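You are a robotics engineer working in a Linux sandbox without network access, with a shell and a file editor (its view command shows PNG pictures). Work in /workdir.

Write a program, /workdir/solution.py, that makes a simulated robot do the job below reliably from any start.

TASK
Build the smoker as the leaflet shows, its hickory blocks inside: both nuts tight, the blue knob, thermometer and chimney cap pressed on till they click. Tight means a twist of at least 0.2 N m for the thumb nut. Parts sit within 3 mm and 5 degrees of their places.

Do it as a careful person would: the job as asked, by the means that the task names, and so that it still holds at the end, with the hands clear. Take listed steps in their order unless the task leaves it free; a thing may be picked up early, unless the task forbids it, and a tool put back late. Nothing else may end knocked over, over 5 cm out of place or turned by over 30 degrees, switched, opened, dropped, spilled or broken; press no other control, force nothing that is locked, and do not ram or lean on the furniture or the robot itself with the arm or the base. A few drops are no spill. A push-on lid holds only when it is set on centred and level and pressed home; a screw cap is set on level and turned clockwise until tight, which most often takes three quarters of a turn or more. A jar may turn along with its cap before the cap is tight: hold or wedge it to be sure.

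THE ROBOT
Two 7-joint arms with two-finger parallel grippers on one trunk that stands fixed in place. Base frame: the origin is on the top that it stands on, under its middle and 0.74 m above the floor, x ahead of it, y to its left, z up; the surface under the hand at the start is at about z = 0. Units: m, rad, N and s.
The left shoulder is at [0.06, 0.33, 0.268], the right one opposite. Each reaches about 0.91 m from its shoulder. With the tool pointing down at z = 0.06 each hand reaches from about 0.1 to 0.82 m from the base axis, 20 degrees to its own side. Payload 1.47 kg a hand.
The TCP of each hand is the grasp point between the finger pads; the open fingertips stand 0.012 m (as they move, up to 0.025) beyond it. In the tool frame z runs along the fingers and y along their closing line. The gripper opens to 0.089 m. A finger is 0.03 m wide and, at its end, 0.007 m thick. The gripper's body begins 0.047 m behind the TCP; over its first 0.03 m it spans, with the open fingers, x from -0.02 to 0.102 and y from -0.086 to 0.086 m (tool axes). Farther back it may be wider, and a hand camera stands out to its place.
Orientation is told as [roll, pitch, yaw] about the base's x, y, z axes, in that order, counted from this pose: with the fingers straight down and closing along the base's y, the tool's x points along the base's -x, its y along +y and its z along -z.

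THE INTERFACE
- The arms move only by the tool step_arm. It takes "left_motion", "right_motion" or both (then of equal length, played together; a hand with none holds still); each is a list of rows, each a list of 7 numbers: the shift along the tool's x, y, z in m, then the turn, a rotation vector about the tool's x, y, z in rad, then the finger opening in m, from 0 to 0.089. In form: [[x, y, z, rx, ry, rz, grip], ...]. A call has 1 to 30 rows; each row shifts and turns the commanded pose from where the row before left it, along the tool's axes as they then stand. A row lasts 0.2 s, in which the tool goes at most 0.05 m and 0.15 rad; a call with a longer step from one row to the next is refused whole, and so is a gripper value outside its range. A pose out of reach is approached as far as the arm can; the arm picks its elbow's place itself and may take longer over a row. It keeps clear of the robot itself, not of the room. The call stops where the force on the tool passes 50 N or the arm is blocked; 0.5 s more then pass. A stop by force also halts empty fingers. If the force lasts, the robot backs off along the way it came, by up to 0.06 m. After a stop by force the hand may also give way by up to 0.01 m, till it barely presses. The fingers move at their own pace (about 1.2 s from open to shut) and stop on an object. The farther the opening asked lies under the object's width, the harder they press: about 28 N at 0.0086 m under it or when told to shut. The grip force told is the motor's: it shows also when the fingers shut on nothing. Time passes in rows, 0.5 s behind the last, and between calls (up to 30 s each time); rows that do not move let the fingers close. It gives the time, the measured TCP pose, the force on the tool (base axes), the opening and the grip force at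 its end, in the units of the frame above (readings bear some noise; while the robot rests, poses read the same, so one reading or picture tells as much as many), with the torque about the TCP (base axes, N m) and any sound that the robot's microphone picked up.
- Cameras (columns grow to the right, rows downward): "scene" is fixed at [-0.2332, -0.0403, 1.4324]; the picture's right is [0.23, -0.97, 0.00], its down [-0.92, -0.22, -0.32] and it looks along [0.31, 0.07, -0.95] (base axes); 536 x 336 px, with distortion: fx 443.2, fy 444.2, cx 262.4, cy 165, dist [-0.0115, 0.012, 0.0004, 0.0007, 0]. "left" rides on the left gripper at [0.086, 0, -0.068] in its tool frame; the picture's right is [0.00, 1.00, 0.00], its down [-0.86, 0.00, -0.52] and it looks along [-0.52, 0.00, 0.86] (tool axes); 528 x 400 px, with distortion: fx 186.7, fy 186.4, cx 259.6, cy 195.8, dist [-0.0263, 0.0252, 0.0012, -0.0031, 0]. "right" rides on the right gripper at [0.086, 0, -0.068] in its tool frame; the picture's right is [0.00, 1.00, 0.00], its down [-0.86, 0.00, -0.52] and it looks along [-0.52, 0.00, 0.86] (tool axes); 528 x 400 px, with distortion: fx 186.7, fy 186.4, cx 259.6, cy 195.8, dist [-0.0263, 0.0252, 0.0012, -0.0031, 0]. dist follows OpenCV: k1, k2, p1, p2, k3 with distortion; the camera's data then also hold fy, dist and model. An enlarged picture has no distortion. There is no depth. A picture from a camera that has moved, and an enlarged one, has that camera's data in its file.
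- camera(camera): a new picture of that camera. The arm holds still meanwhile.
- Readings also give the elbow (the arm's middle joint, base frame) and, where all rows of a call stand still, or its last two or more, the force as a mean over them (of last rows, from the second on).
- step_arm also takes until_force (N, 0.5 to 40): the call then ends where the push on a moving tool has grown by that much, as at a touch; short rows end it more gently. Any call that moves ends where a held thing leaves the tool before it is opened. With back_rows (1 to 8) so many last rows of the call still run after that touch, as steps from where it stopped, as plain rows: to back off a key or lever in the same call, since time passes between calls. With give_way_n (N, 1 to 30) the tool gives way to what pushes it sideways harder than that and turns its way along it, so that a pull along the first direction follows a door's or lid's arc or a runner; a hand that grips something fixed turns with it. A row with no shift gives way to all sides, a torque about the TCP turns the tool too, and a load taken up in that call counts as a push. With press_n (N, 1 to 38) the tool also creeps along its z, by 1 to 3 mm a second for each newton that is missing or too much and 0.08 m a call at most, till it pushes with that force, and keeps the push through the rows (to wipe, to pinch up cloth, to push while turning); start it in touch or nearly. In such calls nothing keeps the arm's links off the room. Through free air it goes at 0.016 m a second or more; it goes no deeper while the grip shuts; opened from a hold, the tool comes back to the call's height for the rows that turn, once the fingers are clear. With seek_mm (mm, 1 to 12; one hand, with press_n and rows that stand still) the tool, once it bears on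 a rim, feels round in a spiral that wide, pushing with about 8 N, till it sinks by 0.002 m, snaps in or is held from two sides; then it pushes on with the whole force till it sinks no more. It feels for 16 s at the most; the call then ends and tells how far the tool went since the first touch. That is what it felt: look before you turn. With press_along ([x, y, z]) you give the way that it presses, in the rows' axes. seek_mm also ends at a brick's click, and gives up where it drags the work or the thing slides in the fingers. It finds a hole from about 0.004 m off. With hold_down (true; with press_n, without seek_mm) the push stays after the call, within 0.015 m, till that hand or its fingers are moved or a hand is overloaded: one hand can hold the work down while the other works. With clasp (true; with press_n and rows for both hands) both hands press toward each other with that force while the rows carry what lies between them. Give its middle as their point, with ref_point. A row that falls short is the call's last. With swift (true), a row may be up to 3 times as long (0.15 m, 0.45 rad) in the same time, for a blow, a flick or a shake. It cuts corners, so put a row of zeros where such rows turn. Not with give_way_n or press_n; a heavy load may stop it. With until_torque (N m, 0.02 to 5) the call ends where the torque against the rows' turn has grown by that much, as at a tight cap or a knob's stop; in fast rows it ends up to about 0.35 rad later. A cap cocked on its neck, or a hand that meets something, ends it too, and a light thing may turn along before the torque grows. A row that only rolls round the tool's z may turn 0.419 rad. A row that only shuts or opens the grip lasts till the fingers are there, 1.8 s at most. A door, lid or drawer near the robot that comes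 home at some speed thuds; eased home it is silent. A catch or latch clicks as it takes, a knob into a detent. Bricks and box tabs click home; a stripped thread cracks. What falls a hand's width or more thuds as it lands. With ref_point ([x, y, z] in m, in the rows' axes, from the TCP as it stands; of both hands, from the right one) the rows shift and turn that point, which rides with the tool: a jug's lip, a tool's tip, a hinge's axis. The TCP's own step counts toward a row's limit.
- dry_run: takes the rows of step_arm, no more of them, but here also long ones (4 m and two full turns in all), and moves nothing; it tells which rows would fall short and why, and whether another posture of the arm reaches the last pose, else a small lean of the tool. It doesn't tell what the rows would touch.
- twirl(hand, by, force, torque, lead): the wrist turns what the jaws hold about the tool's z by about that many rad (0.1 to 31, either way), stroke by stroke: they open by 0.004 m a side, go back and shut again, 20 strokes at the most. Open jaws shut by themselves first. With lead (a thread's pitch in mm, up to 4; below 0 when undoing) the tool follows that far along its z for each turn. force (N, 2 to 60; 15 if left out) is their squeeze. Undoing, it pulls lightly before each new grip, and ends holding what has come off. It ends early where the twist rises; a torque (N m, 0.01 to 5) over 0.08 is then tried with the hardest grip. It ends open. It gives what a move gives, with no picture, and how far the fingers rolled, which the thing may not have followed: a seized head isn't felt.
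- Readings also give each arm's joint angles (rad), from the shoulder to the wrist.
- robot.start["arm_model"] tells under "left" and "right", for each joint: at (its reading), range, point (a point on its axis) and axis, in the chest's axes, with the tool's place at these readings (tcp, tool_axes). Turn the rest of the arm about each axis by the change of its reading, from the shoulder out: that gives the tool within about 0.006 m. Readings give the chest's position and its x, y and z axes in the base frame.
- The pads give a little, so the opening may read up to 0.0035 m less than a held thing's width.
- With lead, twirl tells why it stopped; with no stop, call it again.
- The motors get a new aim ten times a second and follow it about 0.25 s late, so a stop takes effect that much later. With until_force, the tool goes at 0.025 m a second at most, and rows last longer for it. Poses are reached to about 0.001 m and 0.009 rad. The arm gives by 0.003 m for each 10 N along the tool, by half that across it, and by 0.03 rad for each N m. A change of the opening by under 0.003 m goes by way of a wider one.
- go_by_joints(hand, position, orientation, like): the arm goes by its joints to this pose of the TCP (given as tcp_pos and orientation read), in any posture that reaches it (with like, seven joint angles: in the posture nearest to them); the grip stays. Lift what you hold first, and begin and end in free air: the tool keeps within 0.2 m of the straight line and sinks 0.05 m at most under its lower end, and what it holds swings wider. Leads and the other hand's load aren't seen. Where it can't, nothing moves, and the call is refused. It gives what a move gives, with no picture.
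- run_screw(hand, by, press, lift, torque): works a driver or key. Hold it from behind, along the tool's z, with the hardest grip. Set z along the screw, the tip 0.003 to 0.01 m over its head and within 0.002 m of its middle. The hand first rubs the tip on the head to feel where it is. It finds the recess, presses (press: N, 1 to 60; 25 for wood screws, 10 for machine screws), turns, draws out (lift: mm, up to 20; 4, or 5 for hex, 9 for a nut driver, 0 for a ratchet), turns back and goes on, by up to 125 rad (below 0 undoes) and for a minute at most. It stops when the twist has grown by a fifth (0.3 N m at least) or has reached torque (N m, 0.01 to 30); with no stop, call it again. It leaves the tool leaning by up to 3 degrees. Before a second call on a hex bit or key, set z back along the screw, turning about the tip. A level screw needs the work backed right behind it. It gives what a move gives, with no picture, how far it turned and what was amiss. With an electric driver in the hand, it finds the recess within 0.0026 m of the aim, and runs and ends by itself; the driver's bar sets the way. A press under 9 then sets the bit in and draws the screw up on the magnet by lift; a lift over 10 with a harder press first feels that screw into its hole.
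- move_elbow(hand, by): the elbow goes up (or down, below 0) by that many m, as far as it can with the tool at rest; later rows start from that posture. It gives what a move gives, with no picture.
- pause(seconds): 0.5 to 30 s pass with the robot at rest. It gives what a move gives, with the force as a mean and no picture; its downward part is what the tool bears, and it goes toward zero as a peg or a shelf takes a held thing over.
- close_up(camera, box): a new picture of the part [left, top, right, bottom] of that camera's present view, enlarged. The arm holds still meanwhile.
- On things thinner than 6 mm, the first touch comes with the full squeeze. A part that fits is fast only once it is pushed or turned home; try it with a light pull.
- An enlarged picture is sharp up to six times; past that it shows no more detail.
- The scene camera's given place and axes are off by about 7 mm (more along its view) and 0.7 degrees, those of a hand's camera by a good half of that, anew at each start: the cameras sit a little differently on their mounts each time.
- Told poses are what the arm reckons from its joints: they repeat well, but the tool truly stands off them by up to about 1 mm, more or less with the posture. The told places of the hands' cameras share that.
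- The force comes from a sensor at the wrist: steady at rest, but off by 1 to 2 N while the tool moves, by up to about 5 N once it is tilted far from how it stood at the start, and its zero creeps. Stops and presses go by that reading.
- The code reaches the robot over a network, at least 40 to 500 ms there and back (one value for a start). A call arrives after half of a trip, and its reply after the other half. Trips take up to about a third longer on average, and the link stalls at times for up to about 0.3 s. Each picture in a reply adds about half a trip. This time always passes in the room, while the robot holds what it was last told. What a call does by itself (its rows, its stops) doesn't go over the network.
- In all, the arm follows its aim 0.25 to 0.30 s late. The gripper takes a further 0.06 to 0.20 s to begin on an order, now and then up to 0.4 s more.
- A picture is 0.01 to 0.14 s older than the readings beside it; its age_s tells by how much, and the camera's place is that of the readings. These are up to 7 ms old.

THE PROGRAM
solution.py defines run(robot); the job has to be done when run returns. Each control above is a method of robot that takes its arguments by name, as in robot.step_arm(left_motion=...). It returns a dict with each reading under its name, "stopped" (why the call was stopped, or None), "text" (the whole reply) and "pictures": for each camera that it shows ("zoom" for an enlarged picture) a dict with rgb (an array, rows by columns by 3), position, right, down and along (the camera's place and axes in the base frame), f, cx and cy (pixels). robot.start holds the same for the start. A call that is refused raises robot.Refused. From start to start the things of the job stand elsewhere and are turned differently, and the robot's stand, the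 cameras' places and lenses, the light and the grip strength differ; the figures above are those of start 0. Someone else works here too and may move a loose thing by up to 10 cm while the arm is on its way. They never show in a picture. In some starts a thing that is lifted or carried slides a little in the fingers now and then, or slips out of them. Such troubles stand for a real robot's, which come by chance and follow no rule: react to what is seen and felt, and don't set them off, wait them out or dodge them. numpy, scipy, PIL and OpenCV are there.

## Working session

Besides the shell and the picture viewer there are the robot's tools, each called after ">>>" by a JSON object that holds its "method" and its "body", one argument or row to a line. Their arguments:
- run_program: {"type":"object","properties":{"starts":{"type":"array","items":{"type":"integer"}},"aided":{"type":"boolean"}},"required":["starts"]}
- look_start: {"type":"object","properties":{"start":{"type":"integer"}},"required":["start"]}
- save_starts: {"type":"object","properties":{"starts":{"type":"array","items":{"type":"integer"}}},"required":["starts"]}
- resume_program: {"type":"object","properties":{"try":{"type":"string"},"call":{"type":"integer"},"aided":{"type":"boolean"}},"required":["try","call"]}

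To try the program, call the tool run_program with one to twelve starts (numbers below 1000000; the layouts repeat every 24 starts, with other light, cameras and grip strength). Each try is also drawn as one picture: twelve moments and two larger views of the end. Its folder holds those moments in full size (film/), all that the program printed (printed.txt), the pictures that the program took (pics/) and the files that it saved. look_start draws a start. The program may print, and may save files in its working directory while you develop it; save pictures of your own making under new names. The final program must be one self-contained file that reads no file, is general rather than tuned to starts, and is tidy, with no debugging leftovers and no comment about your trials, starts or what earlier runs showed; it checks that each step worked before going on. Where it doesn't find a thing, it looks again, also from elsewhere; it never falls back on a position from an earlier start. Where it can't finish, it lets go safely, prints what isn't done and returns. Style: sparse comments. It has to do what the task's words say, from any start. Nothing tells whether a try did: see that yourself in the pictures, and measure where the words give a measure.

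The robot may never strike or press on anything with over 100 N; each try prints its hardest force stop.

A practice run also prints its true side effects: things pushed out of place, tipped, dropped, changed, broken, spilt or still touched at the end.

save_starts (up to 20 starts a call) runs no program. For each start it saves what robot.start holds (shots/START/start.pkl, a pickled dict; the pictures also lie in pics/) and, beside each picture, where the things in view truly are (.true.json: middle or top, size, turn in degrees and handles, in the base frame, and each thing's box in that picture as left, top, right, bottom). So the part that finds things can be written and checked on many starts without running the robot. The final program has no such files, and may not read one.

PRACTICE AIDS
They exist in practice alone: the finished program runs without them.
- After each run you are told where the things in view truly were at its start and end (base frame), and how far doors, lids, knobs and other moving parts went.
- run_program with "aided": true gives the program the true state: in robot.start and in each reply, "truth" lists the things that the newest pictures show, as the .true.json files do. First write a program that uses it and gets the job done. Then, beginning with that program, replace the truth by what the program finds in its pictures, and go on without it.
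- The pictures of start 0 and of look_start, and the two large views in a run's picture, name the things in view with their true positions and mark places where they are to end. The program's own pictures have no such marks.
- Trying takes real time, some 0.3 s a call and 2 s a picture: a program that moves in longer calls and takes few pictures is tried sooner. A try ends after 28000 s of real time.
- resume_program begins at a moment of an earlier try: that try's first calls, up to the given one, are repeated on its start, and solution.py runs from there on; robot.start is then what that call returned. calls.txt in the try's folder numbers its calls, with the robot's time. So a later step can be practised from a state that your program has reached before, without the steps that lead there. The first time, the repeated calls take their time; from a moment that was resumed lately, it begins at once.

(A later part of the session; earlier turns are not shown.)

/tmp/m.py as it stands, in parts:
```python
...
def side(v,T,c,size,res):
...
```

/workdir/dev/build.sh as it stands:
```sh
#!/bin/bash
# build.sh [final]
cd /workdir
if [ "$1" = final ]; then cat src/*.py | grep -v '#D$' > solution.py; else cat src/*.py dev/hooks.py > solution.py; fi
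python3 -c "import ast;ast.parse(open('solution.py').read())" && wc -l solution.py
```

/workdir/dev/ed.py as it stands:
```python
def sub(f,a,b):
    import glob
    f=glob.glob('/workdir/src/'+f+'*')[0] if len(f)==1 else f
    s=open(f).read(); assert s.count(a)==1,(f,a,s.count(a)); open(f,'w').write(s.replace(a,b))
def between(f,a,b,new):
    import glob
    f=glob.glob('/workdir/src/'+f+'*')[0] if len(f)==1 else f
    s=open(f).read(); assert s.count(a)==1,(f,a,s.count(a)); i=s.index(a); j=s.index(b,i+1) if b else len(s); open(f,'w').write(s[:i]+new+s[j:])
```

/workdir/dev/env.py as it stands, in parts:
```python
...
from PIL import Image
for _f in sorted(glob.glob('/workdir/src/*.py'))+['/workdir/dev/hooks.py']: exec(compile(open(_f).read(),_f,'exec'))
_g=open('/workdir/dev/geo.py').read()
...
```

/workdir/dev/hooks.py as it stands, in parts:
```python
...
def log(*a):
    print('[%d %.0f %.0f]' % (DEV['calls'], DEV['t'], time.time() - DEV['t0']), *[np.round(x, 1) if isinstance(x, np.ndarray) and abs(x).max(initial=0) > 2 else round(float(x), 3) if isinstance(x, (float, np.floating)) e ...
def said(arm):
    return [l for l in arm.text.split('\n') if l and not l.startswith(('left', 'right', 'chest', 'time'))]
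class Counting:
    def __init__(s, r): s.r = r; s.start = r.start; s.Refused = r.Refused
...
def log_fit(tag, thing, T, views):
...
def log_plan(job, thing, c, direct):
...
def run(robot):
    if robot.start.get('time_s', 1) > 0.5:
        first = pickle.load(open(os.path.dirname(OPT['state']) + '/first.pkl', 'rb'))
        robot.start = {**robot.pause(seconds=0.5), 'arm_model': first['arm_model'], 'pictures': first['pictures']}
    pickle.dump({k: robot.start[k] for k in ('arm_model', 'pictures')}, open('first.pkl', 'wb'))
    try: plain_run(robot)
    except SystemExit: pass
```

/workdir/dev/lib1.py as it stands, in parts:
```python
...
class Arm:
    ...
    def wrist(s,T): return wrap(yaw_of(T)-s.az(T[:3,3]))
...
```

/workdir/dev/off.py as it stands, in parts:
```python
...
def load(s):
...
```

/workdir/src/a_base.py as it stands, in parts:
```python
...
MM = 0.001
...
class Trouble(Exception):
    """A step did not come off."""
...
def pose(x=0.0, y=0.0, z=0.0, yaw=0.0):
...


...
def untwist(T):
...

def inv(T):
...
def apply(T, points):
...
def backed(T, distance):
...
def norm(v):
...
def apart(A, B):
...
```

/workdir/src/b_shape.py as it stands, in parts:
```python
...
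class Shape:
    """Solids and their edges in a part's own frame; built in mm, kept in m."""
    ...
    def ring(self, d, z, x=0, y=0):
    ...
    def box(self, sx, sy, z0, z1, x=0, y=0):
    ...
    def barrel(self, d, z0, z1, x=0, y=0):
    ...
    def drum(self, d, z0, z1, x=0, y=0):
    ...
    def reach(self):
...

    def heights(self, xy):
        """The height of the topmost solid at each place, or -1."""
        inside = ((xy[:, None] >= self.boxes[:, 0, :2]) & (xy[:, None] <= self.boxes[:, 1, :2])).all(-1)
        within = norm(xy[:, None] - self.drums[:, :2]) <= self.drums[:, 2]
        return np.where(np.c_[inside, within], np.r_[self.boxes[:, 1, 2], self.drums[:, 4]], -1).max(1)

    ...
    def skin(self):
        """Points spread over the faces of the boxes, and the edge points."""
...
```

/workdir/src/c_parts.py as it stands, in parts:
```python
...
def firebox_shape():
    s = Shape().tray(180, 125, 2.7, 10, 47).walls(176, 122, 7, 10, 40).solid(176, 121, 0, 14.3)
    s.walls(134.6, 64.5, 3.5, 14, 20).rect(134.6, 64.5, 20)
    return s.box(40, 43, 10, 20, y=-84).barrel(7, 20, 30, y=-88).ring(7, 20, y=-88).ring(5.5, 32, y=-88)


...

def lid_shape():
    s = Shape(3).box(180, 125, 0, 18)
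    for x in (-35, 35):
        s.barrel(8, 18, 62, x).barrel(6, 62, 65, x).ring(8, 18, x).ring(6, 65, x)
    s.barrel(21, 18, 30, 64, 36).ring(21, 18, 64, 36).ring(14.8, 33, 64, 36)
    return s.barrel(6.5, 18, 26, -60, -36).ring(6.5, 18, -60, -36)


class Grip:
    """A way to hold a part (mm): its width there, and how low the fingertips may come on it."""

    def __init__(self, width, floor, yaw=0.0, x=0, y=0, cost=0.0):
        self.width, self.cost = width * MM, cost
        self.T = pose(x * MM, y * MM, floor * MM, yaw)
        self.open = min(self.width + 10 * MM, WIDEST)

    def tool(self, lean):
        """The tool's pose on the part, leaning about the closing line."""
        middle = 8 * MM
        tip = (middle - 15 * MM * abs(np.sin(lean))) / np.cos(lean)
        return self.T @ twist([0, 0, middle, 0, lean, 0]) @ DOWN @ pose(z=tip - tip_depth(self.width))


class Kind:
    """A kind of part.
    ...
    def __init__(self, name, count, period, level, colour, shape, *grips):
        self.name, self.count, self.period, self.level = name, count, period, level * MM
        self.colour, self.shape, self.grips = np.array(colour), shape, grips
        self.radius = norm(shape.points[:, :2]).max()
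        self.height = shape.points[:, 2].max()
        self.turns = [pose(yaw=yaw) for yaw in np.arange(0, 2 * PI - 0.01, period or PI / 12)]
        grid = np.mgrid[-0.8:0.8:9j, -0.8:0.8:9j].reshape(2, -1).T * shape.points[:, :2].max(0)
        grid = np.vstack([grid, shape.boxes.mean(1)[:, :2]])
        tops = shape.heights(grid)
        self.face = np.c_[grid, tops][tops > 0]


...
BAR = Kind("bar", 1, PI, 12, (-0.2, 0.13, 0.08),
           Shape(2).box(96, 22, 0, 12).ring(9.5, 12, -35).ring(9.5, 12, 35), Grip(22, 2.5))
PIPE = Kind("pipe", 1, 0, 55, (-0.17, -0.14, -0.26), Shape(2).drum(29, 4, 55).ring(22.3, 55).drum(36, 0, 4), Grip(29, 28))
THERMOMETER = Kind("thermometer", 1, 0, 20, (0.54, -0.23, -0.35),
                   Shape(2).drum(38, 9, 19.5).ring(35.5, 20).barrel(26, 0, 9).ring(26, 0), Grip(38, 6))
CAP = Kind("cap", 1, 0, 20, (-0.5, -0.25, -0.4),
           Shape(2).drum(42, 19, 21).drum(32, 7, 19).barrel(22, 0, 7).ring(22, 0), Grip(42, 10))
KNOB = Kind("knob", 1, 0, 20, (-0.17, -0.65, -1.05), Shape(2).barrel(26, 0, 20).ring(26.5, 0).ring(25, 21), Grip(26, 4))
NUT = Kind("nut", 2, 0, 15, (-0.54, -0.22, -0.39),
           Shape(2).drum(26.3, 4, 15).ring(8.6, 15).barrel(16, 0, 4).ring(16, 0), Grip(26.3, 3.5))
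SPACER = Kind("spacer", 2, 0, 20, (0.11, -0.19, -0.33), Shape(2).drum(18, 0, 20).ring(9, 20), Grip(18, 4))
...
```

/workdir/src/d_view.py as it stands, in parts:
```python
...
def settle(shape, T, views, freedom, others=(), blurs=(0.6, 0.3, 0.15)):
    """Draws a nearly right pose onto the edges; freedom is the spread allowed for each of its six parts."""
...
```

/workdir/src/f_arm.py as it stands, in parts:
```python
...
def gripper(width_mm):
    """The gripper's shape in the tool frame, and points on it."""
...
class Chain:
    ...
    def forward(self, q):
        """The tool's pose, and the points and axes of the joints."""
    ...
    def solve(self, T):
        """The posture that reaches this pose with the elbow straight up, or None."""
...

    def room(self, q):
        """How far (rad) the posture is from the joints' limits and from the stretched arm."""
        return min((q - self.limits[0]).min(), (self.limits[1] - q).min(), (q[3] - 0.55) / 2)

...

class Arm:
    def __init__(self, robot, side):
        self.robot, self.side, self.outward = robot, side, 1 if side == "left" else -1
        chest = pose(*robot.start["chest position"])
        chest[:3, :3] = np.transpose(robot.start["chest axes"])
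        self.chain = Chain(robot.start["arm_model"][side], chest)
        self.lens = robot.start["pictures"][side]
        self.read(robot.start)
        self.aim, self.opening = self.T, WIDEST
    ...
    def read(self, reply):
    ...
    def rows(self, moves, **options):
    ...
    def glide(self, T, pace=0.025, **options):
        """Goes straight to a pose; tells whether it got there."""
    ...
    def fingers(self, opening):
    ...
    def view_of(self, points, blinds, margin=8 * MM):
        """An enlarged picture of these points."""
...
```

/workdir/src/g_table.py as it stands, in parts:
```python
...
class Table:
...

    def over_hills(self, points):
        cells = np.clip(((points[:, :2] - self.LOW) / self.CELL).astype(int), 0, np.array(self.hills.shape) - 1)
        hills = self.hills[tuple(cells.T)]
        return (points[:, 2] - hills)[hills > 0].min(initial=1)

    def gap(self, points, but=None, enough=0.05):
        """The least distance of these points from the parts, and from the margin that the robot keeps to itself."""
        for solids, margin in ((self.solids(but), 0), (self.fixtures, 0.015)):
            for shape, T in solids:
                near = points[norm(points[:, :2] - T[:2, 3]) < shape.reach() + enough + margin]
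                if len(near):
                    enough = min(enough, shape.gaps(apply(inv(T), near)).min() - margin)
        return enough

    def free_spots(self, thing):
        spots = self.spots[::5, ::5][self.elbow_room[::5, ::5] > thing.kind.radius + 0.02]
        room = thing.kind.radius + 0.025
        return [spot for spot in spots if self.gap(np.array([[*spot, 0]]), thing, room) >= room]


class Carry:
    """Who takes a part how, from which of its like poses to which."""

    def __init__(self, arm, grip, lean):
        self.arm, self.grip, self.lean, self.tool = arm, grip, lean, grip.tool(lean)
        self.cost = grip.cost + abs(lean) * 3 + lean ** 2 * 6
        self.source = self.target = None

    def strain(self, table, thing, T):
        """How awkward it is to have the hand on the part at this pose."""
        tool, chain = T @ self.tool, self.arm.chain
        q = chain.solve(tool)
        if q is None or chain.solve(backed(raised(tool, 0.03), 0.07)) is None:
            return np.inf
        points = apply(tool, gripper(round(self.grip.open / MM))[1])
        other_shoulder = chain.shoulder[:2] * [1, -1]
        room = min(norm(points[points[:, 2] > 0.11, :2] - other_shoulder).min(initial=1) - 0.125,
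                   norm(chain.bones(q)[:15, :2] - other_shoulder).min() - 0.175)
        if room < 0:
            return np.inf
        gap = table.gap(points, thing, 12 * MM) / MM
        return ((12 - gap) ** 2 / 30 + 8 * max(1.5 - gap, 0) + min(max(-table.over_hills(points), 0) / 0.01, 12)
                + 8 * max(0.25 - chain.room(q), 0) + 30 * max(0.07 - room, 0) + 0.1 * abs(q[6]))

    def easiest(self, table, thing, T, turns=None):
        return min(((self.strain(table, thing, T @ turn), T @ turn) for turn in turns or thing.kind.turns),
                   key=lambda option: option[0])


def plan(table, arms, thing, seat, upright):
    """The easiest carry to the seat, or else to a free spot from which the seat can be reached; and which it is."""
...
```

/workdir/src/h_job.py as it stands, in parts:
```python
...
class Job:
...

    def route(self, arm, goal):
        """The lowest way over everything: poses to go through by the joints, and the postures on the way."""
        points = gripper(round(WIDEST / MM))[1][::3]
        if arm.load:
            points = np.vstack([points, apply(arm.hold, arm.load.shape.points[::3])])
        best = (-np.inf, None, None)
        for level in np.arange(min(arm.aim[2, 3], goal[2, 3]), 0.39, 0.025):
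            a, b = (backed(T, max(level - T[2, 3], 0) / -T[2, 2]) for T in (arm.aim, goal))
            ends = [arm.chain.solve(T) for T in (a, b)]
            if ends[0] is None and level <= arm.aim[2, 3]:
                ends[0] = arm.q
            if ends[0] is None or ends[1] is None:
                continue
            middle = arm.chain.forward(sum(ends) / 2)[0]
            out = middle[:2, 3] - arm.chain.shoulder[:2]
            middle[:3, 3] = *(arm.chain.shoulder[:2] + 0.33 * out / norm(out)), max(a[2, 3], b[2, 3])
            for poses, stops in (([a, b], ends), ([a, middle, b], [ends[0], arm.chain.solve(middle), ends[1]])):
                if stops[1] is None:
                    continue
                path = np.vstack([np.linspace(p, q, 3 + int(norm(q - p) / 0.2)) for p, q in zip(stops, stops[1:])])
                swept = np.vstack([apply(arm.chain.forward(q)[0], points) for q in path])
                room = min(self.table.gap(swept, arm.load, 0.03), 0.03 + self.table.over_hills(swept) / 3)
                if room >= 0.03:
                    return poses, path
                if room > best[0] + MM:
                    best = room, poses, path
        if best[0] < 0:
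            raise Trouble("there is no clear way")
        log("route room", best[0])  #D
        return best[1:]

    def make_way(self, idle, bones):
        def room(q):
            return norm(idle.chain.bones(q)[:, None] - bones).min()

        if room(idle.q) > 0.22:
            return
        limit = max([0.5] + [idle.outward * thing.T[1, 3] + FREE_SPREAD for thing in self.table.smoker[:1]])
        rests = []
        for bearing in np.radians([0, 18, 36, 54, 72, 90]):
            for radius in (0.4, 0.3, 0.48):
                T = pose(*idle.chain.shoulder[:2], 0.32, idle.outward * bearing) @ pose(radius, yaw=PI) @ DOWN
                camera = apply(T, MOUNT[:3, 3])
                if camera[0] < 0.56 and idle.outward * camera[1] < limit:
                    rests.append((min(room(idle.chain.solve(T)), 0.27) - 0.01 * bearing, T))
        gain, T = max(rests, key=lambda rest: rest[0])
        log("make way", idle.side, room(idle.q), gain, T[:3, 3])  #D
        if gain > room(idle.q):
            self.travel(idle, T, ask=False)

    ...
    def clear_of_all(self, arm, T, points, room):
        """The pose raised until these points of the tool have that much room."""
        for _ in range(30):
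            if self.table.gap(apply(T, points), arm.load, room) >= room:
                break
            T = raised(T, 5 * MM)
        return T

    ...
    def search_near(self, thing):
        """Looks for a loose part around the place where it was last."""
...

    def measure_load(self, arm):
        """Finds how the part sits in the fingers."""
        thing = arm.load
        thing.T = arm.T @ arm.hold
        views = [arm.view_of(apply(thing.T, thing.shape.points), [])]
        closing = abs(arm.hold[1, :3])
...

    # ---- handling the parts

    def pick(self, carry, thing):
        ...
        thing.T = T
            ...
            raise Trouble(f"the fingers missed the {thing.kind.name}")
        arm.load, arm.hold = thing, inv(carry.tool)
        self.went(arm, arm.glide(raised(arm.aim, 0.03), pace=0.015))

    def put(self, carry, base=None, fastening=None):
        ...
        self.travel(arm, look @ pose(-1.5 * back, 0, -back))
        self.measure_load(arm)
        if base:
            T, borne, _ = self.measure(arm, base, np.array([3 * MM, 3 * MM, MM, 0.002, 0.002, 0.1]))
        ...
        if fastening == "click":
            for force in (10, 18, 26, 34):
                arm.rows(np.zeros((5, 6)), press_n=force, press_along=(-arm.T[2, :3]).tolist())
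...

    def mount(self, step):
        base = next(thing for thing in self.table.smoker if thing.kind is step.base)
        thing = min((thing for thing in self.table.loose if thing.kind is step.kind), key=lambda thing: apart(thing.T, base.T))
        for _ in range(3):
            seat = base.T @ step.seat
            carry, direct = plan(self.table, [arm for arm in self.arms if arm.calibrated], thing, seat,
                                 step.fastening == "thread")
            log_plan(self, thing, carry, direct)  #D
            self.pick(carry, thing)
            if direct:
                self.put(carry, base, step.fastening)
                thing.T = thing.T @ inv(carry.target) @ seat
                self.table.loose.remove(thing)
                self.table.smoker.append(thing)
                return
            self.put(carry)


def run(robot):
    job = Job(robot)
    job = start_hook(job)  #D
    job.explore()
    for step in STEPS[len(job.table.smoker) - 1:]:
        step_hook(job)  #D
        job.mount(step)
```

View /tmp/o.png

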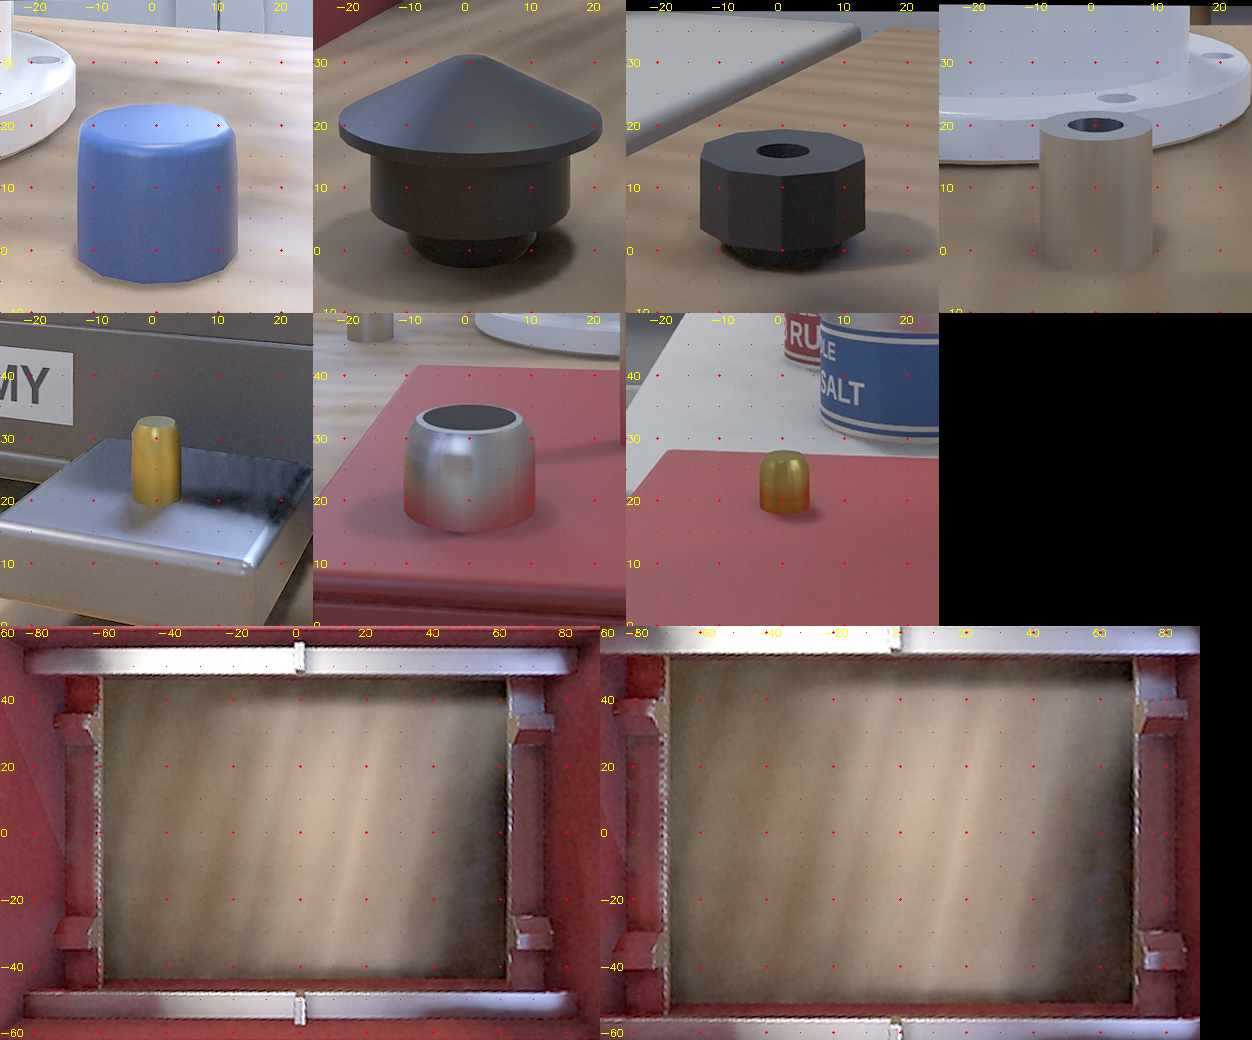

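```bash
cd /workdir && python3 - <<'E'
exec(open('dev/ed.py').read())
sub('c','s.box(40, 43, 10, 20, y=-84).barrel(7, 20, 30, y=-88).ring(7, 20, y=-88).ring(5.5, 32, y=-88)','s.box(40, 43, 10, 20.3, y=-84).barrel(8, 20, 30, y=-88).barrel(6, 30, 32.5, y=-88).ring(6, 32.5, y=-88)')
between('c','def lid_shape','class Grip','''def lid_shape():
    s = Shape(3).box(179.8, 124.7, 0, 18)
    for x in (-35, 35):
        s.barrel(8, 18, 62, x).barrel(6, 62, 65, x).ring(8, 18, x).ring(6, 65, x)
    s.barrel(21, 18, 29, 64, 36).barrel(17, 29, 33.3, 64, 36).ring(21, 18, 64, 36).ring(14.8, 33.3, 64, 36)
    return s.barrel(8, 18, 25, -60, -36).barrel(6, 25, 27, -60, -36).ring(8, 18, -60, -36)


''')
sub('c','Shape(2).box(96, 22, 0, 12).ring(9.5, 12, -35).ring(9.5, 12, 35)','Shape(2).box(95.8, 21.6, 0, 12).ring(9.7, 12, -35).ring(9.7, 12, 35)')
sub('c','''Kind("pipe", 1, 0, 55, (-0.17, -0.14, -0.26), Shape(2).drum(29, 4, 55).ring(22.3, 55).drum(36, 0, 4), Grip(29, 28))''','''Kind("pipe", 1, 0, 56, (-0.17, -0.14, -0.26),
            Shape(2).drum(29, 5, 56).ring(22.2, 56).drum(36, 0, 5), Grip(29, 28))''')
sub('c','Shape(2).drum(42, 19, 21).drum(32, 7, 19).barrel(22, 0, 7).ring(22, 0)','Shape(2).drum(42, 20, 22).drum(32, 8, 20).barrel(21, 3, 8).barrel(8, 22, 30)')
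sub('c','"cap", 1, 0, 20','"cap", 1, 0, 21')
sub('c','''Kind("knob", 1, 0, 20, (-0.17, -0.65, -1.05), Shape(2).barrel(26, 0, 20).ring(26.5, 0).ring(25, 21), Grip(26, 4))''','''Kind("knob", 1, 0, 20, (-0.17, -0.65, -1.05),
            Shape(2).barrel(25.6, 0, 18).barrel(22, 18, 19.7).ring(25.6, 0).ring(24.4, 19.6), Grip(26, 4))''')
sub('c','"nut", 2, 0, 15','"nut", 2, 0, 16')
sub('c','Shape(2).drum(26.3, 4, 15).ring(8.6, 15).barrel(16, 0, 4).ring(16, 0)','Shape(2).drum(26.3, 5, 16).ring(8.5, 16).barrel(18, 0, 5)')

between('g','    def over_hills','class Carry','''    def over_hills(self, points):
        cells = np.clip(((points[:, :2] - self.LOW) / self.CELL).astype(int), 0, np.array(self.hills.shape) - 1)
        hills = self.hills[tuple(cells.T)]
        return np.where(hills > 0, points[:, 2] - hills, 1)

    def gaps(self, points, but=None, enough=0.05):
        """Each point's distance from the parts, and from the margin that the robot keeps around itself."""
        gaps = np.full(len(points), enough)
        for solids, margin in ((self.solids(but), 0), (self.fixtures, 0.015)):
            for shape, T in solids:
                near = norm(points[:, :2] - T[:2, 3]) < shape.reach() + enough + margin
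                near &= points[:, 2] < T[2, 3] + shape.top() + enough + margin
                if near.any():
                    gaps[near] = np.minimum(gaps[near], shape.gaps(apply(inv(T), points[near])) - margin)
        return gaps

    def free_spots(self, thing):
        spots = self.spots[::5, ::5][self.elbow_room[::5, ::5] > thing.kind.radius + 0.02]
        room = thing.kind.radius + 0.025
        return spots[self.gaps(np.c_[spots, np.zeros(len(spots))], thing, room) >= room]


''')
sub('b','    def heights(self, xy):','''    def top(self):
        return np.r_[self.boxes[:, 1, 2], self.drums[:, 4]].max()

    def heights(self, xy):''')
sub('c','''        self.height = shape.points[:, 2].max()
''','')
sub('f','''class Arm:''','''    def underside(self, q):
        """Points under and ahead of the forearm and the wrist."""
        bones = self.bones(q)[7:15]
        return np.vstack([bones + [0, 0, -0.06], bones + [0.05, 0, -0.035]])


class Arm:''')
s=open('src/f_arm.py').read().replace('\n\n\n    def underside','\n\n    def underside'); open('src/f_arm.py','w').write(s)
between('g','        gap = table.gap(points','    def easiest','''        gap = table.gaps(points, thing, 12 * MM).min() / MM
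        into_hills = -table.over_hills(np.vstack([points, chain.underside(q)])).min()
        return ((12 - gap) ** 2 / 30 + 8 * max(1.5 - gap, 0) + np.clip(into_hills / 0.01, 0, 20)
                + 8 * max(0.25 - chain.room(q), 0) + 30 * max(0.07 - room, 0) + 0.1 * abs(q[6]))

''')
sub('g','abs(lean) * 3 + lean ** 2 * 6','abs(lean) * 3 + lean ** 2 * 12')
between('h','    def route','    def make_way','''    def route(self, arm, goal):
        """The lowest way over everything: poses to go through by the joints, and the postures on the way."""
        chain, points = arm.chain, gripper(round(arm.width / MM))[1][::3]
        if arm.load:
            points = np.vstack([points, apply(arm.hold, arm.load.shape.skin()[::3])])
        best = (np.inf, None, None)
        for level in np.arange(min(arm.aim[2, 3], goal[2, 3]), 0.39, 0.025):
            a, b = (backed(T, max(level - T[2, 3], 0) / -T[2, 2]) for T in (arm.aim, goal))
            poses = [a, chain.eased(a), chain.eased(b), b]
            postures = [chain.solve(T) for T in poses]
            if level <= arm.aim[2, 3]:
                postures[0] = arm.q
            for chosen in ((0, 3), (0, 1, 3), (0, 2, 3), (0, 1, 2, 3)):
                stops = [postures[k] for k in chosen]
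                if any(q is None for q in stops):
                    continue
                path = np.vstack([np.linspace(p, q, 3 + int(norm(q - p) / 0.2)) for p, q in zip(stops, stops[1:])])
                swept = np.vstack([np.vstack([apply(chain.forward(q)[0], points), chain.underside(q)]) for q in path])
                room = np.minimum(self.table.gaps(swept, arm.load, 0.03) / 0.03, 1 + self.table.over_hills(swept) / 0.06)
                crowding = ((1 - room.reshape(len(path), -1).min(1)) ** 3).sum()
                if crowding + level + 0.07 * len(chosen) < best[0]:
                    best = crowding + level + 0.07 * len(chosen), [poses[k] for k in chosen], path
                    worst = room.min()  #D
                if crowding < 0.07:
                    break
            if best[0] < level + 0.165:
                break
        if best[1] is None:
            raise Trouble("a pose is out of reach")
        if worst < 0.4: log("route room", worst, best[0], len(best[1]))  #D
        return best[1:]

''')
sub('f','    def room(self, q):','''    def eased(self, T):
        """The pose moved to where the hand has room to turn: at half reach, and not far round to the side."""
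        bearing = np.arctan2(*(T[:2, 3] - self.shoulder[:2])[::-1])
        easy = np.clip(bearing, -1.0, 1.0)
        return pose(*self.shoulder[:2], 0, easy) @ pose(0.36, yaw=-bearing) @ pose(*-T[:2, 3]) @ T

    def room(self, q):''')
sub('h','if self.table.gap(apply(T, points), arm.load, room) >= room:','if self.table.gaps(apply(T, points), arm.load, room).min() >= room:')
between('h','    def measure_load','    # ---- handling','''    def measure_load(self, arm, tag):
        """Finds how the part sits in the fingers."""
        thing = arm.load
        thing.T = arm.T @ arm.hold
        views = [arm.view_of(apply(thing.T, thing.shape.points), [])]
        T = settle(thing.shape, thing.T, views, np.array([MM, MM, 0, 0, 0, 0.05 * bool(thing.kind.period)]), blurs=(1, 0.5, 0.25, 0.15))
        log_fit(tag, thing, T, views)  #D
        log("      free", untwist(inv(T) @ settle(thing.shape, T, views, np.array([MM, MM, MM, 0.05, 0.05, 0.05 * bool(thing.kind.period)]), blurs=(1, 0.5, 0.25, 0.15))) / MM)  #D
        if tag == "load" and thing.kind.radius > 0.045:
            T = settle(thing.shape, T, views, np.array([MM, MM, MM, 0.05, 0.05, 0.05]), blurs=(1, 0.5, 0.25, 0.15))
        thing.T, arm.hold = T, inv(arm.T) @ T

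''')
sub('h','''        arm.load, arm.hold = thing, inv(carry.tool)
''','''        arm.load, arm.hold = thing, inv(arm.T) @ T
        self.measure_load(arm, "grasp")
''')
sub('h','self.measure_load(arm)\n','self.measure_load(arm, "load")\n')
sub('h','''            for force in (10, 18, 26, 34):''','''            if (inv(goal) @ arm.T @ arm.hold)[2, 3] > 7.5 * MM:
                arm.rows(np.zeros((5, 6)), press_n=10, seek_mm=4, press_along=(-arm.T[2, :3]).tolist())
                log("seek", untwist(inv(goal) @ arm.T @ arm.hold) / MM, arm.force, said(arm))  #D
            for force in (10, 18, 26, 34):''')
between('h','    def mount','def run','''    def mount(self, step):
        base = next(thing for thing in self.table.smoker if thing.kind is step.base)
        for _ in range(4):
            thing = min((thing for thing in self.table.loose if thing.kind is step.kind), key=lambda thing: apart(thing.T, base.T))
            seat = base.T @ step.seat
            carry, direct = plan(self.table, [arm for arm in self.arms if arm.calibrated], thing, seat,
                                 step.fastening == "thread")
            log_plan(self, thing, carry, direct)  #D
            try:
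                self.pick(carry, thing)
            except Trouble as trouble:
                log("TROUBLE", trouble)  #D
                carry.arm.fingers(carry.grip.open)
                carry.arm.glide(backed(carry.arm.aim, 0.07))
                self.search_near(thing)
                continue
            if direct:
                self.put(carry, base, step.fastening)
                thing.T = thing.T @ inv(carry.target) @ seat
                self.table.loose.remove(thing)
                self.table.smoker.append(thing)
                return
            self.put(carry)


''')
E
dev/build.sh
```

```text
1249 solution.py
```

>>> {"method": "run_program", "body": {
  "starts": [0,2,5],
  "aided": true
}}

```text
start 0: the program crashed; ended at 347 s after 214 calls; force stops 0; side effects: none; picture: runs/016_start0/film.png
truly, at the start (base frame, m): smoker firebox middle [0.288, 0.025, 0.024], turned -90.0 degrees; wood pan middle [0.419, -0.105, 0.009], turned -94.0 degrees; hickory block middle [0.281, 0.172, 0.014], turned 176.0 degrees; hickory block middle [0.24, -0.163, 0.014], turned -173.0 degrees; hickory block middle [0.086, -0.135, 0.014], turned 155.0 degrees; hickory block middle [0.468, 0.096, 0.014], turned -44.0 degrees; smoker body middle [0.355, -0.289, 0.035], turned 12.0 degrees; drip pan middle [0.513, -0.075, 0.015], turned -90.0 degrees; half grate middle [0.437, 0.366, 0.012], turned -178.0 degrees; half grate middle [0.463, 0.228, 0.012], turned -38.0 degrees; smoker lid middle [0.282, 0.332, 0.033], turned -97.0 degrees; handle spacer middle [0.083, 0.226, 0.01], turned 60.0 degrees; wooden handle bar middle [0.623, -0.21, 0.006], turned 131.0 degrees; chimney pipe middle [0.419, 0.013, 0.028], turned -25.0 degrees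; thumb nut middle [0.544, 0.339, 0.008], turned -179.0 degrees; thumb nut middle [0.556, 0.398, 0.008], turned -68.0 degrees
truly, at the end (base frame, m): smoker firebox middle [0.288, 0.025, 0.024], turned -90.0 degrees; wood pan middle [0.311, 0.024, 0.023], turned -90.0 degrees; hickory block middle [0.311, 0.07, 0.032], turned -90.0 degrees; hickory block middle [0.311, 0.007, 0.032], turned 90.0 degrees; hickory block middle [0.311, -0.023, 0.032], turned 90.0 degrees; hickory block middle [0.31, 0.037, 0.032], turned -91.0 degrees; smoker body middle [0.356, -0.289, 0.035], turned 12.0 degrees; drip pan middle [0.513, -0.075, 0.015], turned -90.0 degrees; half grate middle [0.437, 0.366, 0.012], turned -178.0 degrees; half grate middle [0.463, 0.228, 0.012], turned -38.0 degrees; smoker lid middle [0.282, 0.332, 0.033], turned -97.0 degrees; handle spacer middle [0.083, 0.226, 0.01], turned 60.0 degrees; handle spacer middle [0.063, 0.15, 0.01], turned 124.0 degrees; wooden handle bar middle [0.623, -0.21, 0.006], turned 131.0 degrees; chimney pipe middle [0.419, 0.013, 0.028], turned -25.0 degrees; thumb nut middle [0.544, 0.339, 0.008], turned -179.0 degrees
.5  -0.7 -19.5   6.3] sup 0.853 col 2.04
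[161 273 360] placed [ -0.   -0.9  -1.9  -0.3 -17.8  10.2]
[161 273 360] STEP 6
[161 273 360] PLAN body [0.355, -0.289] right lean 0 w 0.003 direct 0.012 0.049
[161 273 360] make way left 0.127 0.27 [0.46 0.33 0.32]
[165 280 368]   fit031_measure_body [-0.4 -0.2  0.  -0.   0.  -2.8] sup 0.692 col 0.288
[167 285 371] TROUBLE the right arm was stopped: stopped in row 2 (right hand): the force on the tool changed by as much as was asked; the commanded pose now lies on the row's line, as far along as the tool got
[175 293 383] search body 1.48 | rest  | missing []
[175 293 383] PLAN body [0.355, -0.289] right lean 0 w 0.003 direct 0.013 0.049
[178 297 388]   fit032_measure_body [-0.13 -0.12  0.   -0.    0.   -0.82] sup 0.718 col 0.374
[180 302 391] TROUBLE the right arm was stopped: stopped in row 2 (right hand): the force on the tool changed by as much as was asked; the commanded pose now lies on the row's line, as far along as the tool got
[188 311 405] search body 1.51 | rest  | missing []
[188 311 405] PLAN body [0.355, -0.289] right lean 0 w 0.003 direct 0.013 0.049
[191 316 410]   fit033_measure_body [-0.24 -0.01  0.   -0.    0.   -0.41] sup 0.672 col 0.314
[193 320 415] TROUBLE the right arm was stopped: stopped in row 2 (right hand): the force on the tool changed by as much as was asked; the commanded pose now lies on the row's line, as far along as the tool got
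[201 328 428] search body 1.55 | rest  | missing []
[201 328 428] PLAN body [0.355, -0.289] right lean 0 w 0.003 direct 0.013 0.049
[204 332 433]   fit034_measure_body [-0.12 -0.08  0.   -0.    0.   -0.44] sup 0.686 col 0.34
[206 337 438] TROUBLE the right arm was stopped: stopped in row 2 (right hand): the force on the tool changed by as much as was asked; the commanded pose now lies on the row's line, as far along as the tool got
[214 346 450] search body 1.45 | rest  | missing []
[214 346 450] STEP 6
Traceback (most recent call last):
  File "solution.py", line 1248, in run
    try: plain_run(robot)
         ~~~~~~~~~^^^^^^^
  File "solution.py", line 1185, in run
    job.mount(step)
    ~~~~~~~~~^^^^^^
  File "solution.py", line 1155, in mount
    base = next(thing for thing in self.table.smoker if thing.kind is step.base)
StopIteration

start 2: the program crashed; ended at 294 s after 220 calls; force stops 0; side effects: none; picture: runs/016_start2/film.png
truly, at the start (base frame, m): smoker firebox middle [0.276, 0.104, 0.024], turned -91.0 degrees; wood pan middle [0.411, 0.046, 0.009], turned -88.0 degrees; hickory block middle [0.124, -0.187, 0.014], turned -140.0 degrees; hickory block middle [0.3, -0.222, 0.014], turned -145.0 degrees; hickory block middle [0.339, -0.111, 0.014], turned -169.0 degrees; hickory block middle [0.319, -0.028, 0.014], turned -77.0 degrees; smoker body middle [0.49, -0.196, 0.035], turned -169.0 degrees; drip pan middle [0.513, 0.023, 0.015], turned -85.0 degrees; half grate middle [0.446, 0.463, 0.012], turned -95.0 degrees; half grate middle [0.489, 0.355, 0.012], turned 93.0 degrees; smoker lid middle [0.249, 0.411, 0.033], turned -83.0 degrees; handle spacer middle [0.259, -0.039, 0.01], turned -87.0 degrees; handle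 spacer middle [0.374, 0.227, 0.01], turned 145.0 degrees; wooden handle bar middle [0.138, 0.047, 0.006], turned 81.0 degrees; chimney pipe middle [0.43, 0.209, 0.028], turned -33.0 degrees; thumb nut middle [0.453, 0.149, 0.008], turned 121.0 degrees
truly, at the end (base frame, m): smoker firebox middle [0.276, 0.104, 0.024], turned -91.0 degrees; wood pan middle [0.298, 0.104, 0.023], turned -91.0 degrees; hickory block middle [0.298, 0.058, 0.032], turned -91.0 degrees; hickory block middle [0.298, 0.087, 0.032], turned 89.0 degrees; hickory block middle [0.299, 0.12, 0.032], turned -92.0 degrees; hickory block middle [0.297, 0.15, 0.036], turned -92.0 degrees; smoker body middle [0.49, -0.196, 0.035], turned -169.0 degrees; drip pan middle [0.513, 0.023, 0.015], turned -85.0 degrees; half grate middle [0.446, 0.463, 0.012], turned -95.0 degrees; half grate middle [0.489, 0.355, 0.012], turned 93.0 degrees; smoker lid middle [0.249, 0.411, 0.033], turned -83.0 degrees; handle spacer middle [0.259, -0.039, 0.01], turned -87.0 degrees; handle spacer middle [0.374, 0.227, 0.01], turned 145.0 degrees; wooden handle bar middle [0.138, 0.047, 0.006], turned 81.0 degrees; chimney pipe middle [0.43, 0.209, 0.028], turned -33.0 degrees; thumb nut middle [0.453, 0.149, 0.008], turned 121.0 degrees
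[168 236 323]   fit030_measure_block [  1.6   1.1  -0.7  -2.  -11.6   1.2] sup 0.887 col 2.917
[168 236 323] placed [  1.1   1.3  -0.1  -1.1 -11.4  -1.6]
[168 236 323] STEP 6
[168 236 323] PLAN body [0.49, -0.197] right lean 0 w 0.003 direct 0.022 0.037
[171 241 329]   fit031_measure_body [ 0.16 -0.   -0.    0.   -0.   -0.59] sup 0.749 col 0.213
[173 245 333] TROUBLE the right arm was stopped: stopped in row 2 (right hand): the force on the tool changed by as much as was asked; the commanded pose now lies on the row's line, as far along as the tool got
[181 251 343] search body 1.60 | rest  | missing []
[181 251 344] PLAN body [0.49, -0.196] right lean 0 w 0.003 direct 0.022 0.037
[184 254 347]   fit032_measure_body [-0.05 -0.16 -0.    0.   -0.    0.64] sup 0.781 col 0.22
[186 258 350] TROUBLE the right arm was stopped: stopped in row 2 (right hand): the force on the tool changed by as much as was asked; the commanded pose now lies on the row's line, as far along as the tool got
[194 266 360] search body 1.60 | rest  | missing []
[194 266 360] PLAN body [0.49, -0.196] right lean 0 w 0.003 direct 0.022 0.037
[197 269 363]   fit033_measure_body [ 0.12 -0.04 -0.    0.   -0.    0.52] sup 0.716 col 0.182
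[199 273 367] TROUBLE the right arm was stopped: stopped in row 2 (right hand): the force on the tool changed by as much as was asked; the commanded pose now lies on the row's line, as far along as the tool got
[207 280 376] search body 1.59 | rest  | missing []
[207 280 376] PLAN body [0.49, -0.196] right lean 0 w 0.003 direct 0.023 0.037
[210 283 380]   fit034_measure_body [ 0.18 -0.02 -0.    0.   -0.    0.65] sup 0.773 col 0.205
[212 287 383] TROUBLE the right arm was stopped: stopped in row 2 (right hand): the force on the tool changed by as much as was asked; the commanded pose now lies on the row's line, as far along as the tool got
[220 294 393] search body 1.55 | rest  | missing []
[220 294 393] STEP 6
Traceback (most recent call last):
  File "solution.py", line 1248, in run
    try: plain_run(robot)
         ~~~~~~~~~^^^^^^^
  File "solution.py", line 1185, in run
    job.mount(step)
    ~~~~~~~~~^^^^^^
  File "solution.py", line 1155, in mount
    base = next(thing for thing in self.table.smoker if thing.kind is step.base)
StopIteration

start 5: the program crashed; ended at 294 s after 215 calls; force stops 0; side effects: none; picture: runs/016_start5/film.png
truly, at the start (base frame, m): smoker firebox middle [0.296, 0.018, 0.024], turned -90.0 degrees; wood pan middle [0.44, -0.07, 0.009], turned -90.0 degrees; hickory block middle [0.262, -0.226, 0.014], turned 33.0 degrees; hickory block middle [0.358, -0.123, 0.014], turned -129.0 degrees; hickory block middle [0.264, 0.168, 0.014], turned 68.0 degrees; hickory block middle [0.13, 0.051, 0.014], turned -79.0 degrees; smoker body middle [0.552, -0.24, 0.035], turned 3.0 degrees; drip pan middle [0.513, -0.075, 0.015], turned -90.0 degrees; half grate middle [0.475, 0.412, 0.012], turned 53.0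 degrees; half grate middle [0.478, 0.278, 0.012], turned 84.0 degrees; smoker lid middle [0.254, 0.355, 0.033], turned 95.0 degrees; handle spacer middle [0.226, 0.224, 0.01], turned -99.0 degrees; handle spacer middle [0.279, -0.159, 0.01], turned 98.0 degrees; wooden handle bar middle [0.258, -0.329, 0.006], turned -17.0 degrees; chimney pipe middle [0.453, 0.057, 0.028], turned 105.0 degrees; thumb nut middle [0.176, -0.036, 0.008], turned 20.0 degrees
truly, at the end (base frame, m): smoker firebox middle [0.296, 0.018, 0.024], turned -90.0 degrees; wood pan middle [0.318, 0.018, 0.023], turned -90.0 degrees; hickory block middle [0.318, -0.029, 0.032], turned -90.0 degrees; hickory block middle [0.318, 0.065, 0.032], turned -90.0 degrees; hickory block middle [0.318, 0.034, 0.032], turned 90.0 degrees; hickory block middle [0.318, 0.002, 0.032], turned -90.0 degrees; smoker body middle [0.552, -0.24, 0.035], turned 3.0 degrees; drip pan middle [0.513, -0.075, 0.015], turned -90.0 degrees; half grate middle [0.475, 0.412, 0.012], turned 53.0 degrees; half grate middle [0.478, 0.278, 0.012], turned 84.0 degrees; smoker lid middle [0.254, 0.355, 0.033], turned 95.0 degrees; handle spacer middle [0.226, 0.224, 0.01], turned -99.0 degrees; handle spacer middle [0.279, -0.159, 0.01], turned 98.0 degrees; wooden handle bar middle [0.258, -0.329, 0.006], turned -17.0 degrees; chimney pipe middle [0.453, 0.057, 0.028], turned 105.0 degrees; thumb nut middle [0.176, -0.036, 0.008], turned 20.0 degrees
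 0.1 -0.6  1.1 -7.8  7.8] sup 0.836 col 2.012
[162 231 326] placed [-1.3 -0.  -0.8  1.5 -4.9 10.7]
[162 231 326] STEP 6
[162 231 326] PLAN body [0.552, -0.24] right lean 0 w 0.003 direct 0.002 0.073
[165 235 332]   fit031_measure_body [ 0.06  0.56  0.   -0.   -0.   -0.85] sup 0.579 col 0.068
[167 239 336] TROUBLE the right arm was stopped: stopped in row 2 (right hand): the force on the tool changed by as much as was asked; the commanded pose now lies on the row's line, as far along as the tool got
[171 244 342] make way left 0.184 0.27 [0.46 0.33 0.32]
[176 250 348] search body 1.44 | rest  | missing []
[176 250 349] PLAN body [0.553, -0.24] right lean 0 w 0.003 direct 0.024 0.052
[179 254 353]   fit032_measure_body [-0.39 -0.33  0.   -0.   -0.   -1.45] sup 0.784 col 0.052
[181 258 356] TROUBLE the right arm was stopped: stopped in row 2 (right hand): the force on the tool changed by as much as was asked; the commanded pose now lies on the row's line, as far along as the tool got
[189 265 366] search body 1.45 | rest  | missing []
[189 265 367] PLAN body [0.552, -0.24] right lean 0 w 0.003 direct 0.002 0.073
[192 268 370]   fit033_measure_body [ 0.46  0.29  0.   -0.   -0.   -1.86] sup 0.642 col 0.064
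[194 272 373] TROUBLE the right arm was stopped: stopped in row 2 (right hand): the force on the tool changed by as much as was asked; the commanded pose now lies on the row's line, as far along as the tool got
[202 279 383] search body 1.43 | rest  | missing []
[202 279 383] PLAN body [0.552, -0.24] right lean 0 w 0.003 direct 0.002 0.073
[205 282 388]   fit034_measure_body [ 0.15  0.45  0.   -0.   -0.   -1.93] sup 0.6 col 0.084
[207 286 391] TROUBLE the right arm was stopped: stopped in row 2 (right hand): the force on the tool changed by as much as was asked; the commanded pose now lies on the row's line, as far along as the tool got
[215 294 402] search body 1.40 | rest  | missing []
[215 294 402] STEP 6
Traceback (most recent call last):
  File "solution.py", line 1248, in run
    try: plain_run(robot)
         ~~~~~~~~~^^^^^^^
  File "solution.py", line 1185, in run
    job.mount(step)
    ~~~~~~~~~^^^^^^
  File "solution.py", line 1155, in mount
    base = next(thing for thing in self.table.smoker if thing.kind is step.base)
StopIteration
```

```bash
cd /workdir && python3 - <<'E'
exec(open('dev/ed.py').read())
sub('dev/hooks.py',"if isinstance(x, (float, np.floating)) else x for x in a])","if isinstance(x, (float, np.floating)) else x for x in a], file=open('log.txt', 'a'))")
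sub('dev/hooks.py',"    except SystemExit: pass","    except SystemExit: pass\n    except Exception:\n        import traceback; log('CRASH', traceback.format_exc()); print('crashed')")
sub('dev/hooks.py',"return [l for l in arm.text.split('\\n') if l and","return [l.replace(\"the force on the tool changed by as much as was asked; the commanded pose now lies on the row's line, as far along as the tool got\", 'F') for l in arm.text.split('\\n') if l and")
E
for s in 0 2 5; do sed -n '/STEP 0/,/STEP 1/p' runs/016_start$s/printed.txt | cut -d']' -f2- | cut -c1-170 | grep -v 'make way\|STEP'; done; sed -n '/STEP 2/,/STEP 6/p' runs/016_start2/printed.txt | cut -d']' -f2- | cut -c1-110| grep -v 'make way\|free\|PLAN\|gripped'
```

```text
 PLAN knob [0.101, -0.227] right lean -30 w 0.026 direct 0.707 2.188
   fit001_measure_knob [ 0.97  0.19 -0.    0.   -0.    0.91] sup 0.765 col 0.004
 gripped 25.6 [-0.3  0.   1.1] [-0.5 -0.   0.   2.4  0.6  4.2]
   fit002_grasp_knob [ 0.87 -0.26  0.    0.    0.   -0.  ] sup 0.745 col 0.158
       free [ -1.6  -0.1   0.8 -18.8  -0.5  -0. ]
   fit003_load_knob [-0.3   0.21 -0.   -0.   -0.    0.  ] sup 0.66 col 4.027
       free [  0.1   0.6   0.5  17.1 -50.1  -0. ]
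   fit004_measure_firebox [ 0.1 -0.1  0.4 -3.9  2.6  0.5] sup 0.687 col 0.104
 touch [ 1.2 -0.3 -0.5  2.8 -3.5 -2.1] [ 1.9  1.3 -0.4] ['heard: snap', "stopped in row 2 (right hand): the force on the tool changed by as much as was asked; the command
 press 10 [ 1.2 -0.3 -0.4  1.9 -8.5 -6.6] [ 2.4 -2.9  7.2] []
 press 18 [  1.3  -0.3  -0.5   4.4 -12.5  -8.1] [ 1.1 -7.7 17.8] []
 press 26 [  1.2  -0.2  -0.5   4.4 -15.5 -10.1] [  0.3 -10.7  25.7] []
 press 34 [  0.8  -0.1  -5.1  -1.6 -12.5  -6.6] [-0.6 -9.  27.8] []
   fit005_measure_knob [  4.3   0.    0.5  -4.8 -16.8 -11.7] sup 0.632 col 1.865
 placed [  5.   -0.1  -4.5  -6.4 -29.2 -18.3]
 PLAN knob [0.227, -0.108] right lean 0 w 0.026 direct 0.172 2.057
   fit001_measure_knob [-0.3  0.5 -0.   0.  -0.  97.1] sup 0.714 col 0.033
 gripped 26.0 [ 0.3 -0.2  0. ] [ 0.2 -0.   0.3  0.  -3.   3.4]
   fit002_grasp_knob [ 0.17  0.15 -0.    0.   -0.    0.  ] sup 0.742 col 0.192
       free [ 0.9 -0.  -1.1 -2.6  2.8 -0. ]
   fit003_load_knob [-0.86  0.39 -0.    0.   -0.   -0.  ] sup 0.734 col 0.197
       free [  1.7  -0.3  -1.3  -3.  -16.3  -0. ]
   fit004_measure_firebox [-0.1 -0.  -0.4 -1.8  2.8  0.5] sup 0.814 col 0.073
 touch [0.07 0.39 0.49 0.83 0.82 0.52] [ 0.2  1.3 -2.8] ['heard: snap', "stopped in row 2 (right hand): the force on the tool changed by as much as was asked; the command
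 press 10 [0.1 0.4 0.1 2.8 0.8 1.5] [-1.5 -4.7  8.9] []
 press 18 [-0.5  0.4 -2.5  2.8  0.8  1.5] [-2.4 -8.  16.2] []
 press 26 [-0.7  0.  -3.6  2.8  4.8  0.5] [ -2.7 -12.8  26.7] []
 press 34 [-0.7  0.  -3.7  2.8  4.8  0.5] [ -3.8 -16.4  33.6] []
   fit005_measure_knob [  2.8  -0.4   1.2 -23.6  -4.8 -46.1] sup 0.769 col 0.009
 placed [  2.1  -0.4  -2.5 -20.9   0.1 -45.5]
 PLAN knob [0.355, -0.319] right lean 0 w 0.026 direct 0.002 2.042
   fit001_measure_knob [ -0.3   0.2   0.    0.    0.  108. ] sup 0.632 col 0.091
 gripped 25.6 [0.1 0.4 0.5] [-0.5  0.1  0.1  2.   2.  -0.4]
   fit002_grasp_knob [-0.05  0.9  -0.    0.   -0.   -0.  ] sup 0.801 col 0.029
       free [ 0.5  0.  -0.4  4.9 -8.  -0. ]
   fit003_load_knob [-0.8   0.48 -0.   -0.    0.    0.  ] sup 0.702 col 0.019
       free [  1.5  -0.3  -1.3   2.1 -13.9  -0. ]
   fit004_measure_firebox [-0.4  0.4  0.4  0.5  3.9  1.7] sup 0.705 col 0.237
 touch [ 0.11  0.53 -0.44 -1.1   1.49  0.32] [-1.1  0.  -1.3] ['heard: snap', "stopped in row 2 (right hand): the force on the tool changed by as much as was asked; the c
 press 10 [ 0.1  0.5 -0.5 -1.1  2.5  0.3] [-2.9 -4.5 10. ] []
 press 18 [ 0.1  0.4 -0.8  0.9  2.5 -1.7] [-4.7 -7.6 16.8] []
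 press 26 [-0.6  0.2 -3.4 -1.1  4.5 -0.7] [ -6.  -10.8  24.8] []
 press 34 [-0.7  0.3 -3.9  3.9  0.5  0.3] [ -7.4 -13.6  32.6] []
   fit005_measure_knob [  4.1  -0.7   0.8  -0.4  21.4 -17.7] sup 0.712 col 0.08
 placed [  3.5  -0.4  -3.2   3.5  21.9 -17.3]
 STEP 2
   fit011_measure_block [-0.52 -0.32 -0.   -0.   -0.    1.51] sup 0.64 col 0.005
   fit012_grasp_block [ 0.63  0.61  0.   -0.    0.    0.18] sup 0.686 col 0.317
   fit013_load_block [ 1.3 -0.4  0.  -0.   0.  -2.6] sup 0.77 col 0.444
   fit014_measure_wood_pan [ 0.7 -2.9  0.8 -0.2  4.9 -3.1] sup 0.814 col 0.069
 touch [-1.2 -0.8 10.1 -1.6 -1.3  3. ] [-0.3 -0.1  0.7] ["stopped in row 2 (left hand): the force on the tool 
   fit015_measure_block [-1.8 -0.1  0.8 26.1 11.6 14.8] sup 0.657 col 3.166
 placed [-3.1 -1.  10.9 24.5 10.4 17.8]
 STEP 3
   fit016_measure_block [-0.4   0.3  -0.   -0.   -0.    1.85] sup 0.633 col 0.062
   fit017_grasp_block [ 0.  -0.2 -0.   0.  -0.  -3.3] sup 0.62 col 0.122
   fit018_load_block [ 1.3  1.   0.  -0.  -0.   9.2] sup 0.678 col 2.665
   fit019_measure_wood_pan [-0.4  2.9 -0.9  0.3 -1.5  2.8] sup 0.788 col 0.066
 touch [-0.1  0.6  0.7  4.2 -2.2 -3.8] [0.3 0.4 0.9] ["stopped in row 3 (right hand): the force on the tool ch
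   fit020_measure_block [-1.4 -0.6  0.1 -1.3  3.3 -3.8] sup 0.922 col 2.339
 placed [-1.5  0.1  0.9  2.9  1.1 -7.6]
 STEP 4
   fit021_measure_block [-1.09  1.04 -0.    0.   -0.   -0.1 ] sup 0.654 col 0.015
   fit022_grasp_block [ 0.5  0.4  0.  -0.  -0.   3.9] sup 0.694 col 0.213
   fit023_load_block [ 1.28 -0.33  0.   -0.    0.    1.77] sup 0.721 col 0.343
   fit024_measure_wood_pan [-0.1 -0.1  0.4  0.3  2.2 -1.4] sup 0.843 col 0.073
 touch [-0.2  -0.24  0.63  1.06  1.37 -0.58] [-0.3  0.   0.5] ["stopped in row 3 (left hand): the force on the
   fit025_measure_block [ -0.7   0.1  -0.9  -3.1 -17.3  -3. ] sup 0.83 col 1.799
 placed [ -0.9  -0.1  -0.3  -2.  -15.9  -3.6]
 STEP 5
   fit026_measure_block [  1.    0.1  -0.    0.   -0.  -19.5] sup 0.676 col 0.007
   fit027_grasp_block [-0.   0.3  0.  -0.  -0.  -3.4] sup 0.7 col inf
   fit028_load_block [-0.8 -0.6  0.   0.   0.   7. ] sup 0.613 col inf
   fit029_measure_wood_pan [ 0.59  0.05 -0.45 -0.02 -1.54  0.48] sup 0.897 col inf
 touch [-0.5  0.2  0.6  0.8  0.2 -2.8] [-0.1 -0.1  1.7] ["stopped in row 3 (right hand): the force on the tool
   fit030_measure_block [  1.6   1.1  -0.7  -2.  -11.6   1.2] sup 0.887 col 2.917
 placed [  1.1   1.3  -0.1  -1.1 -11.4  -1.6]
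 STEP 6
```

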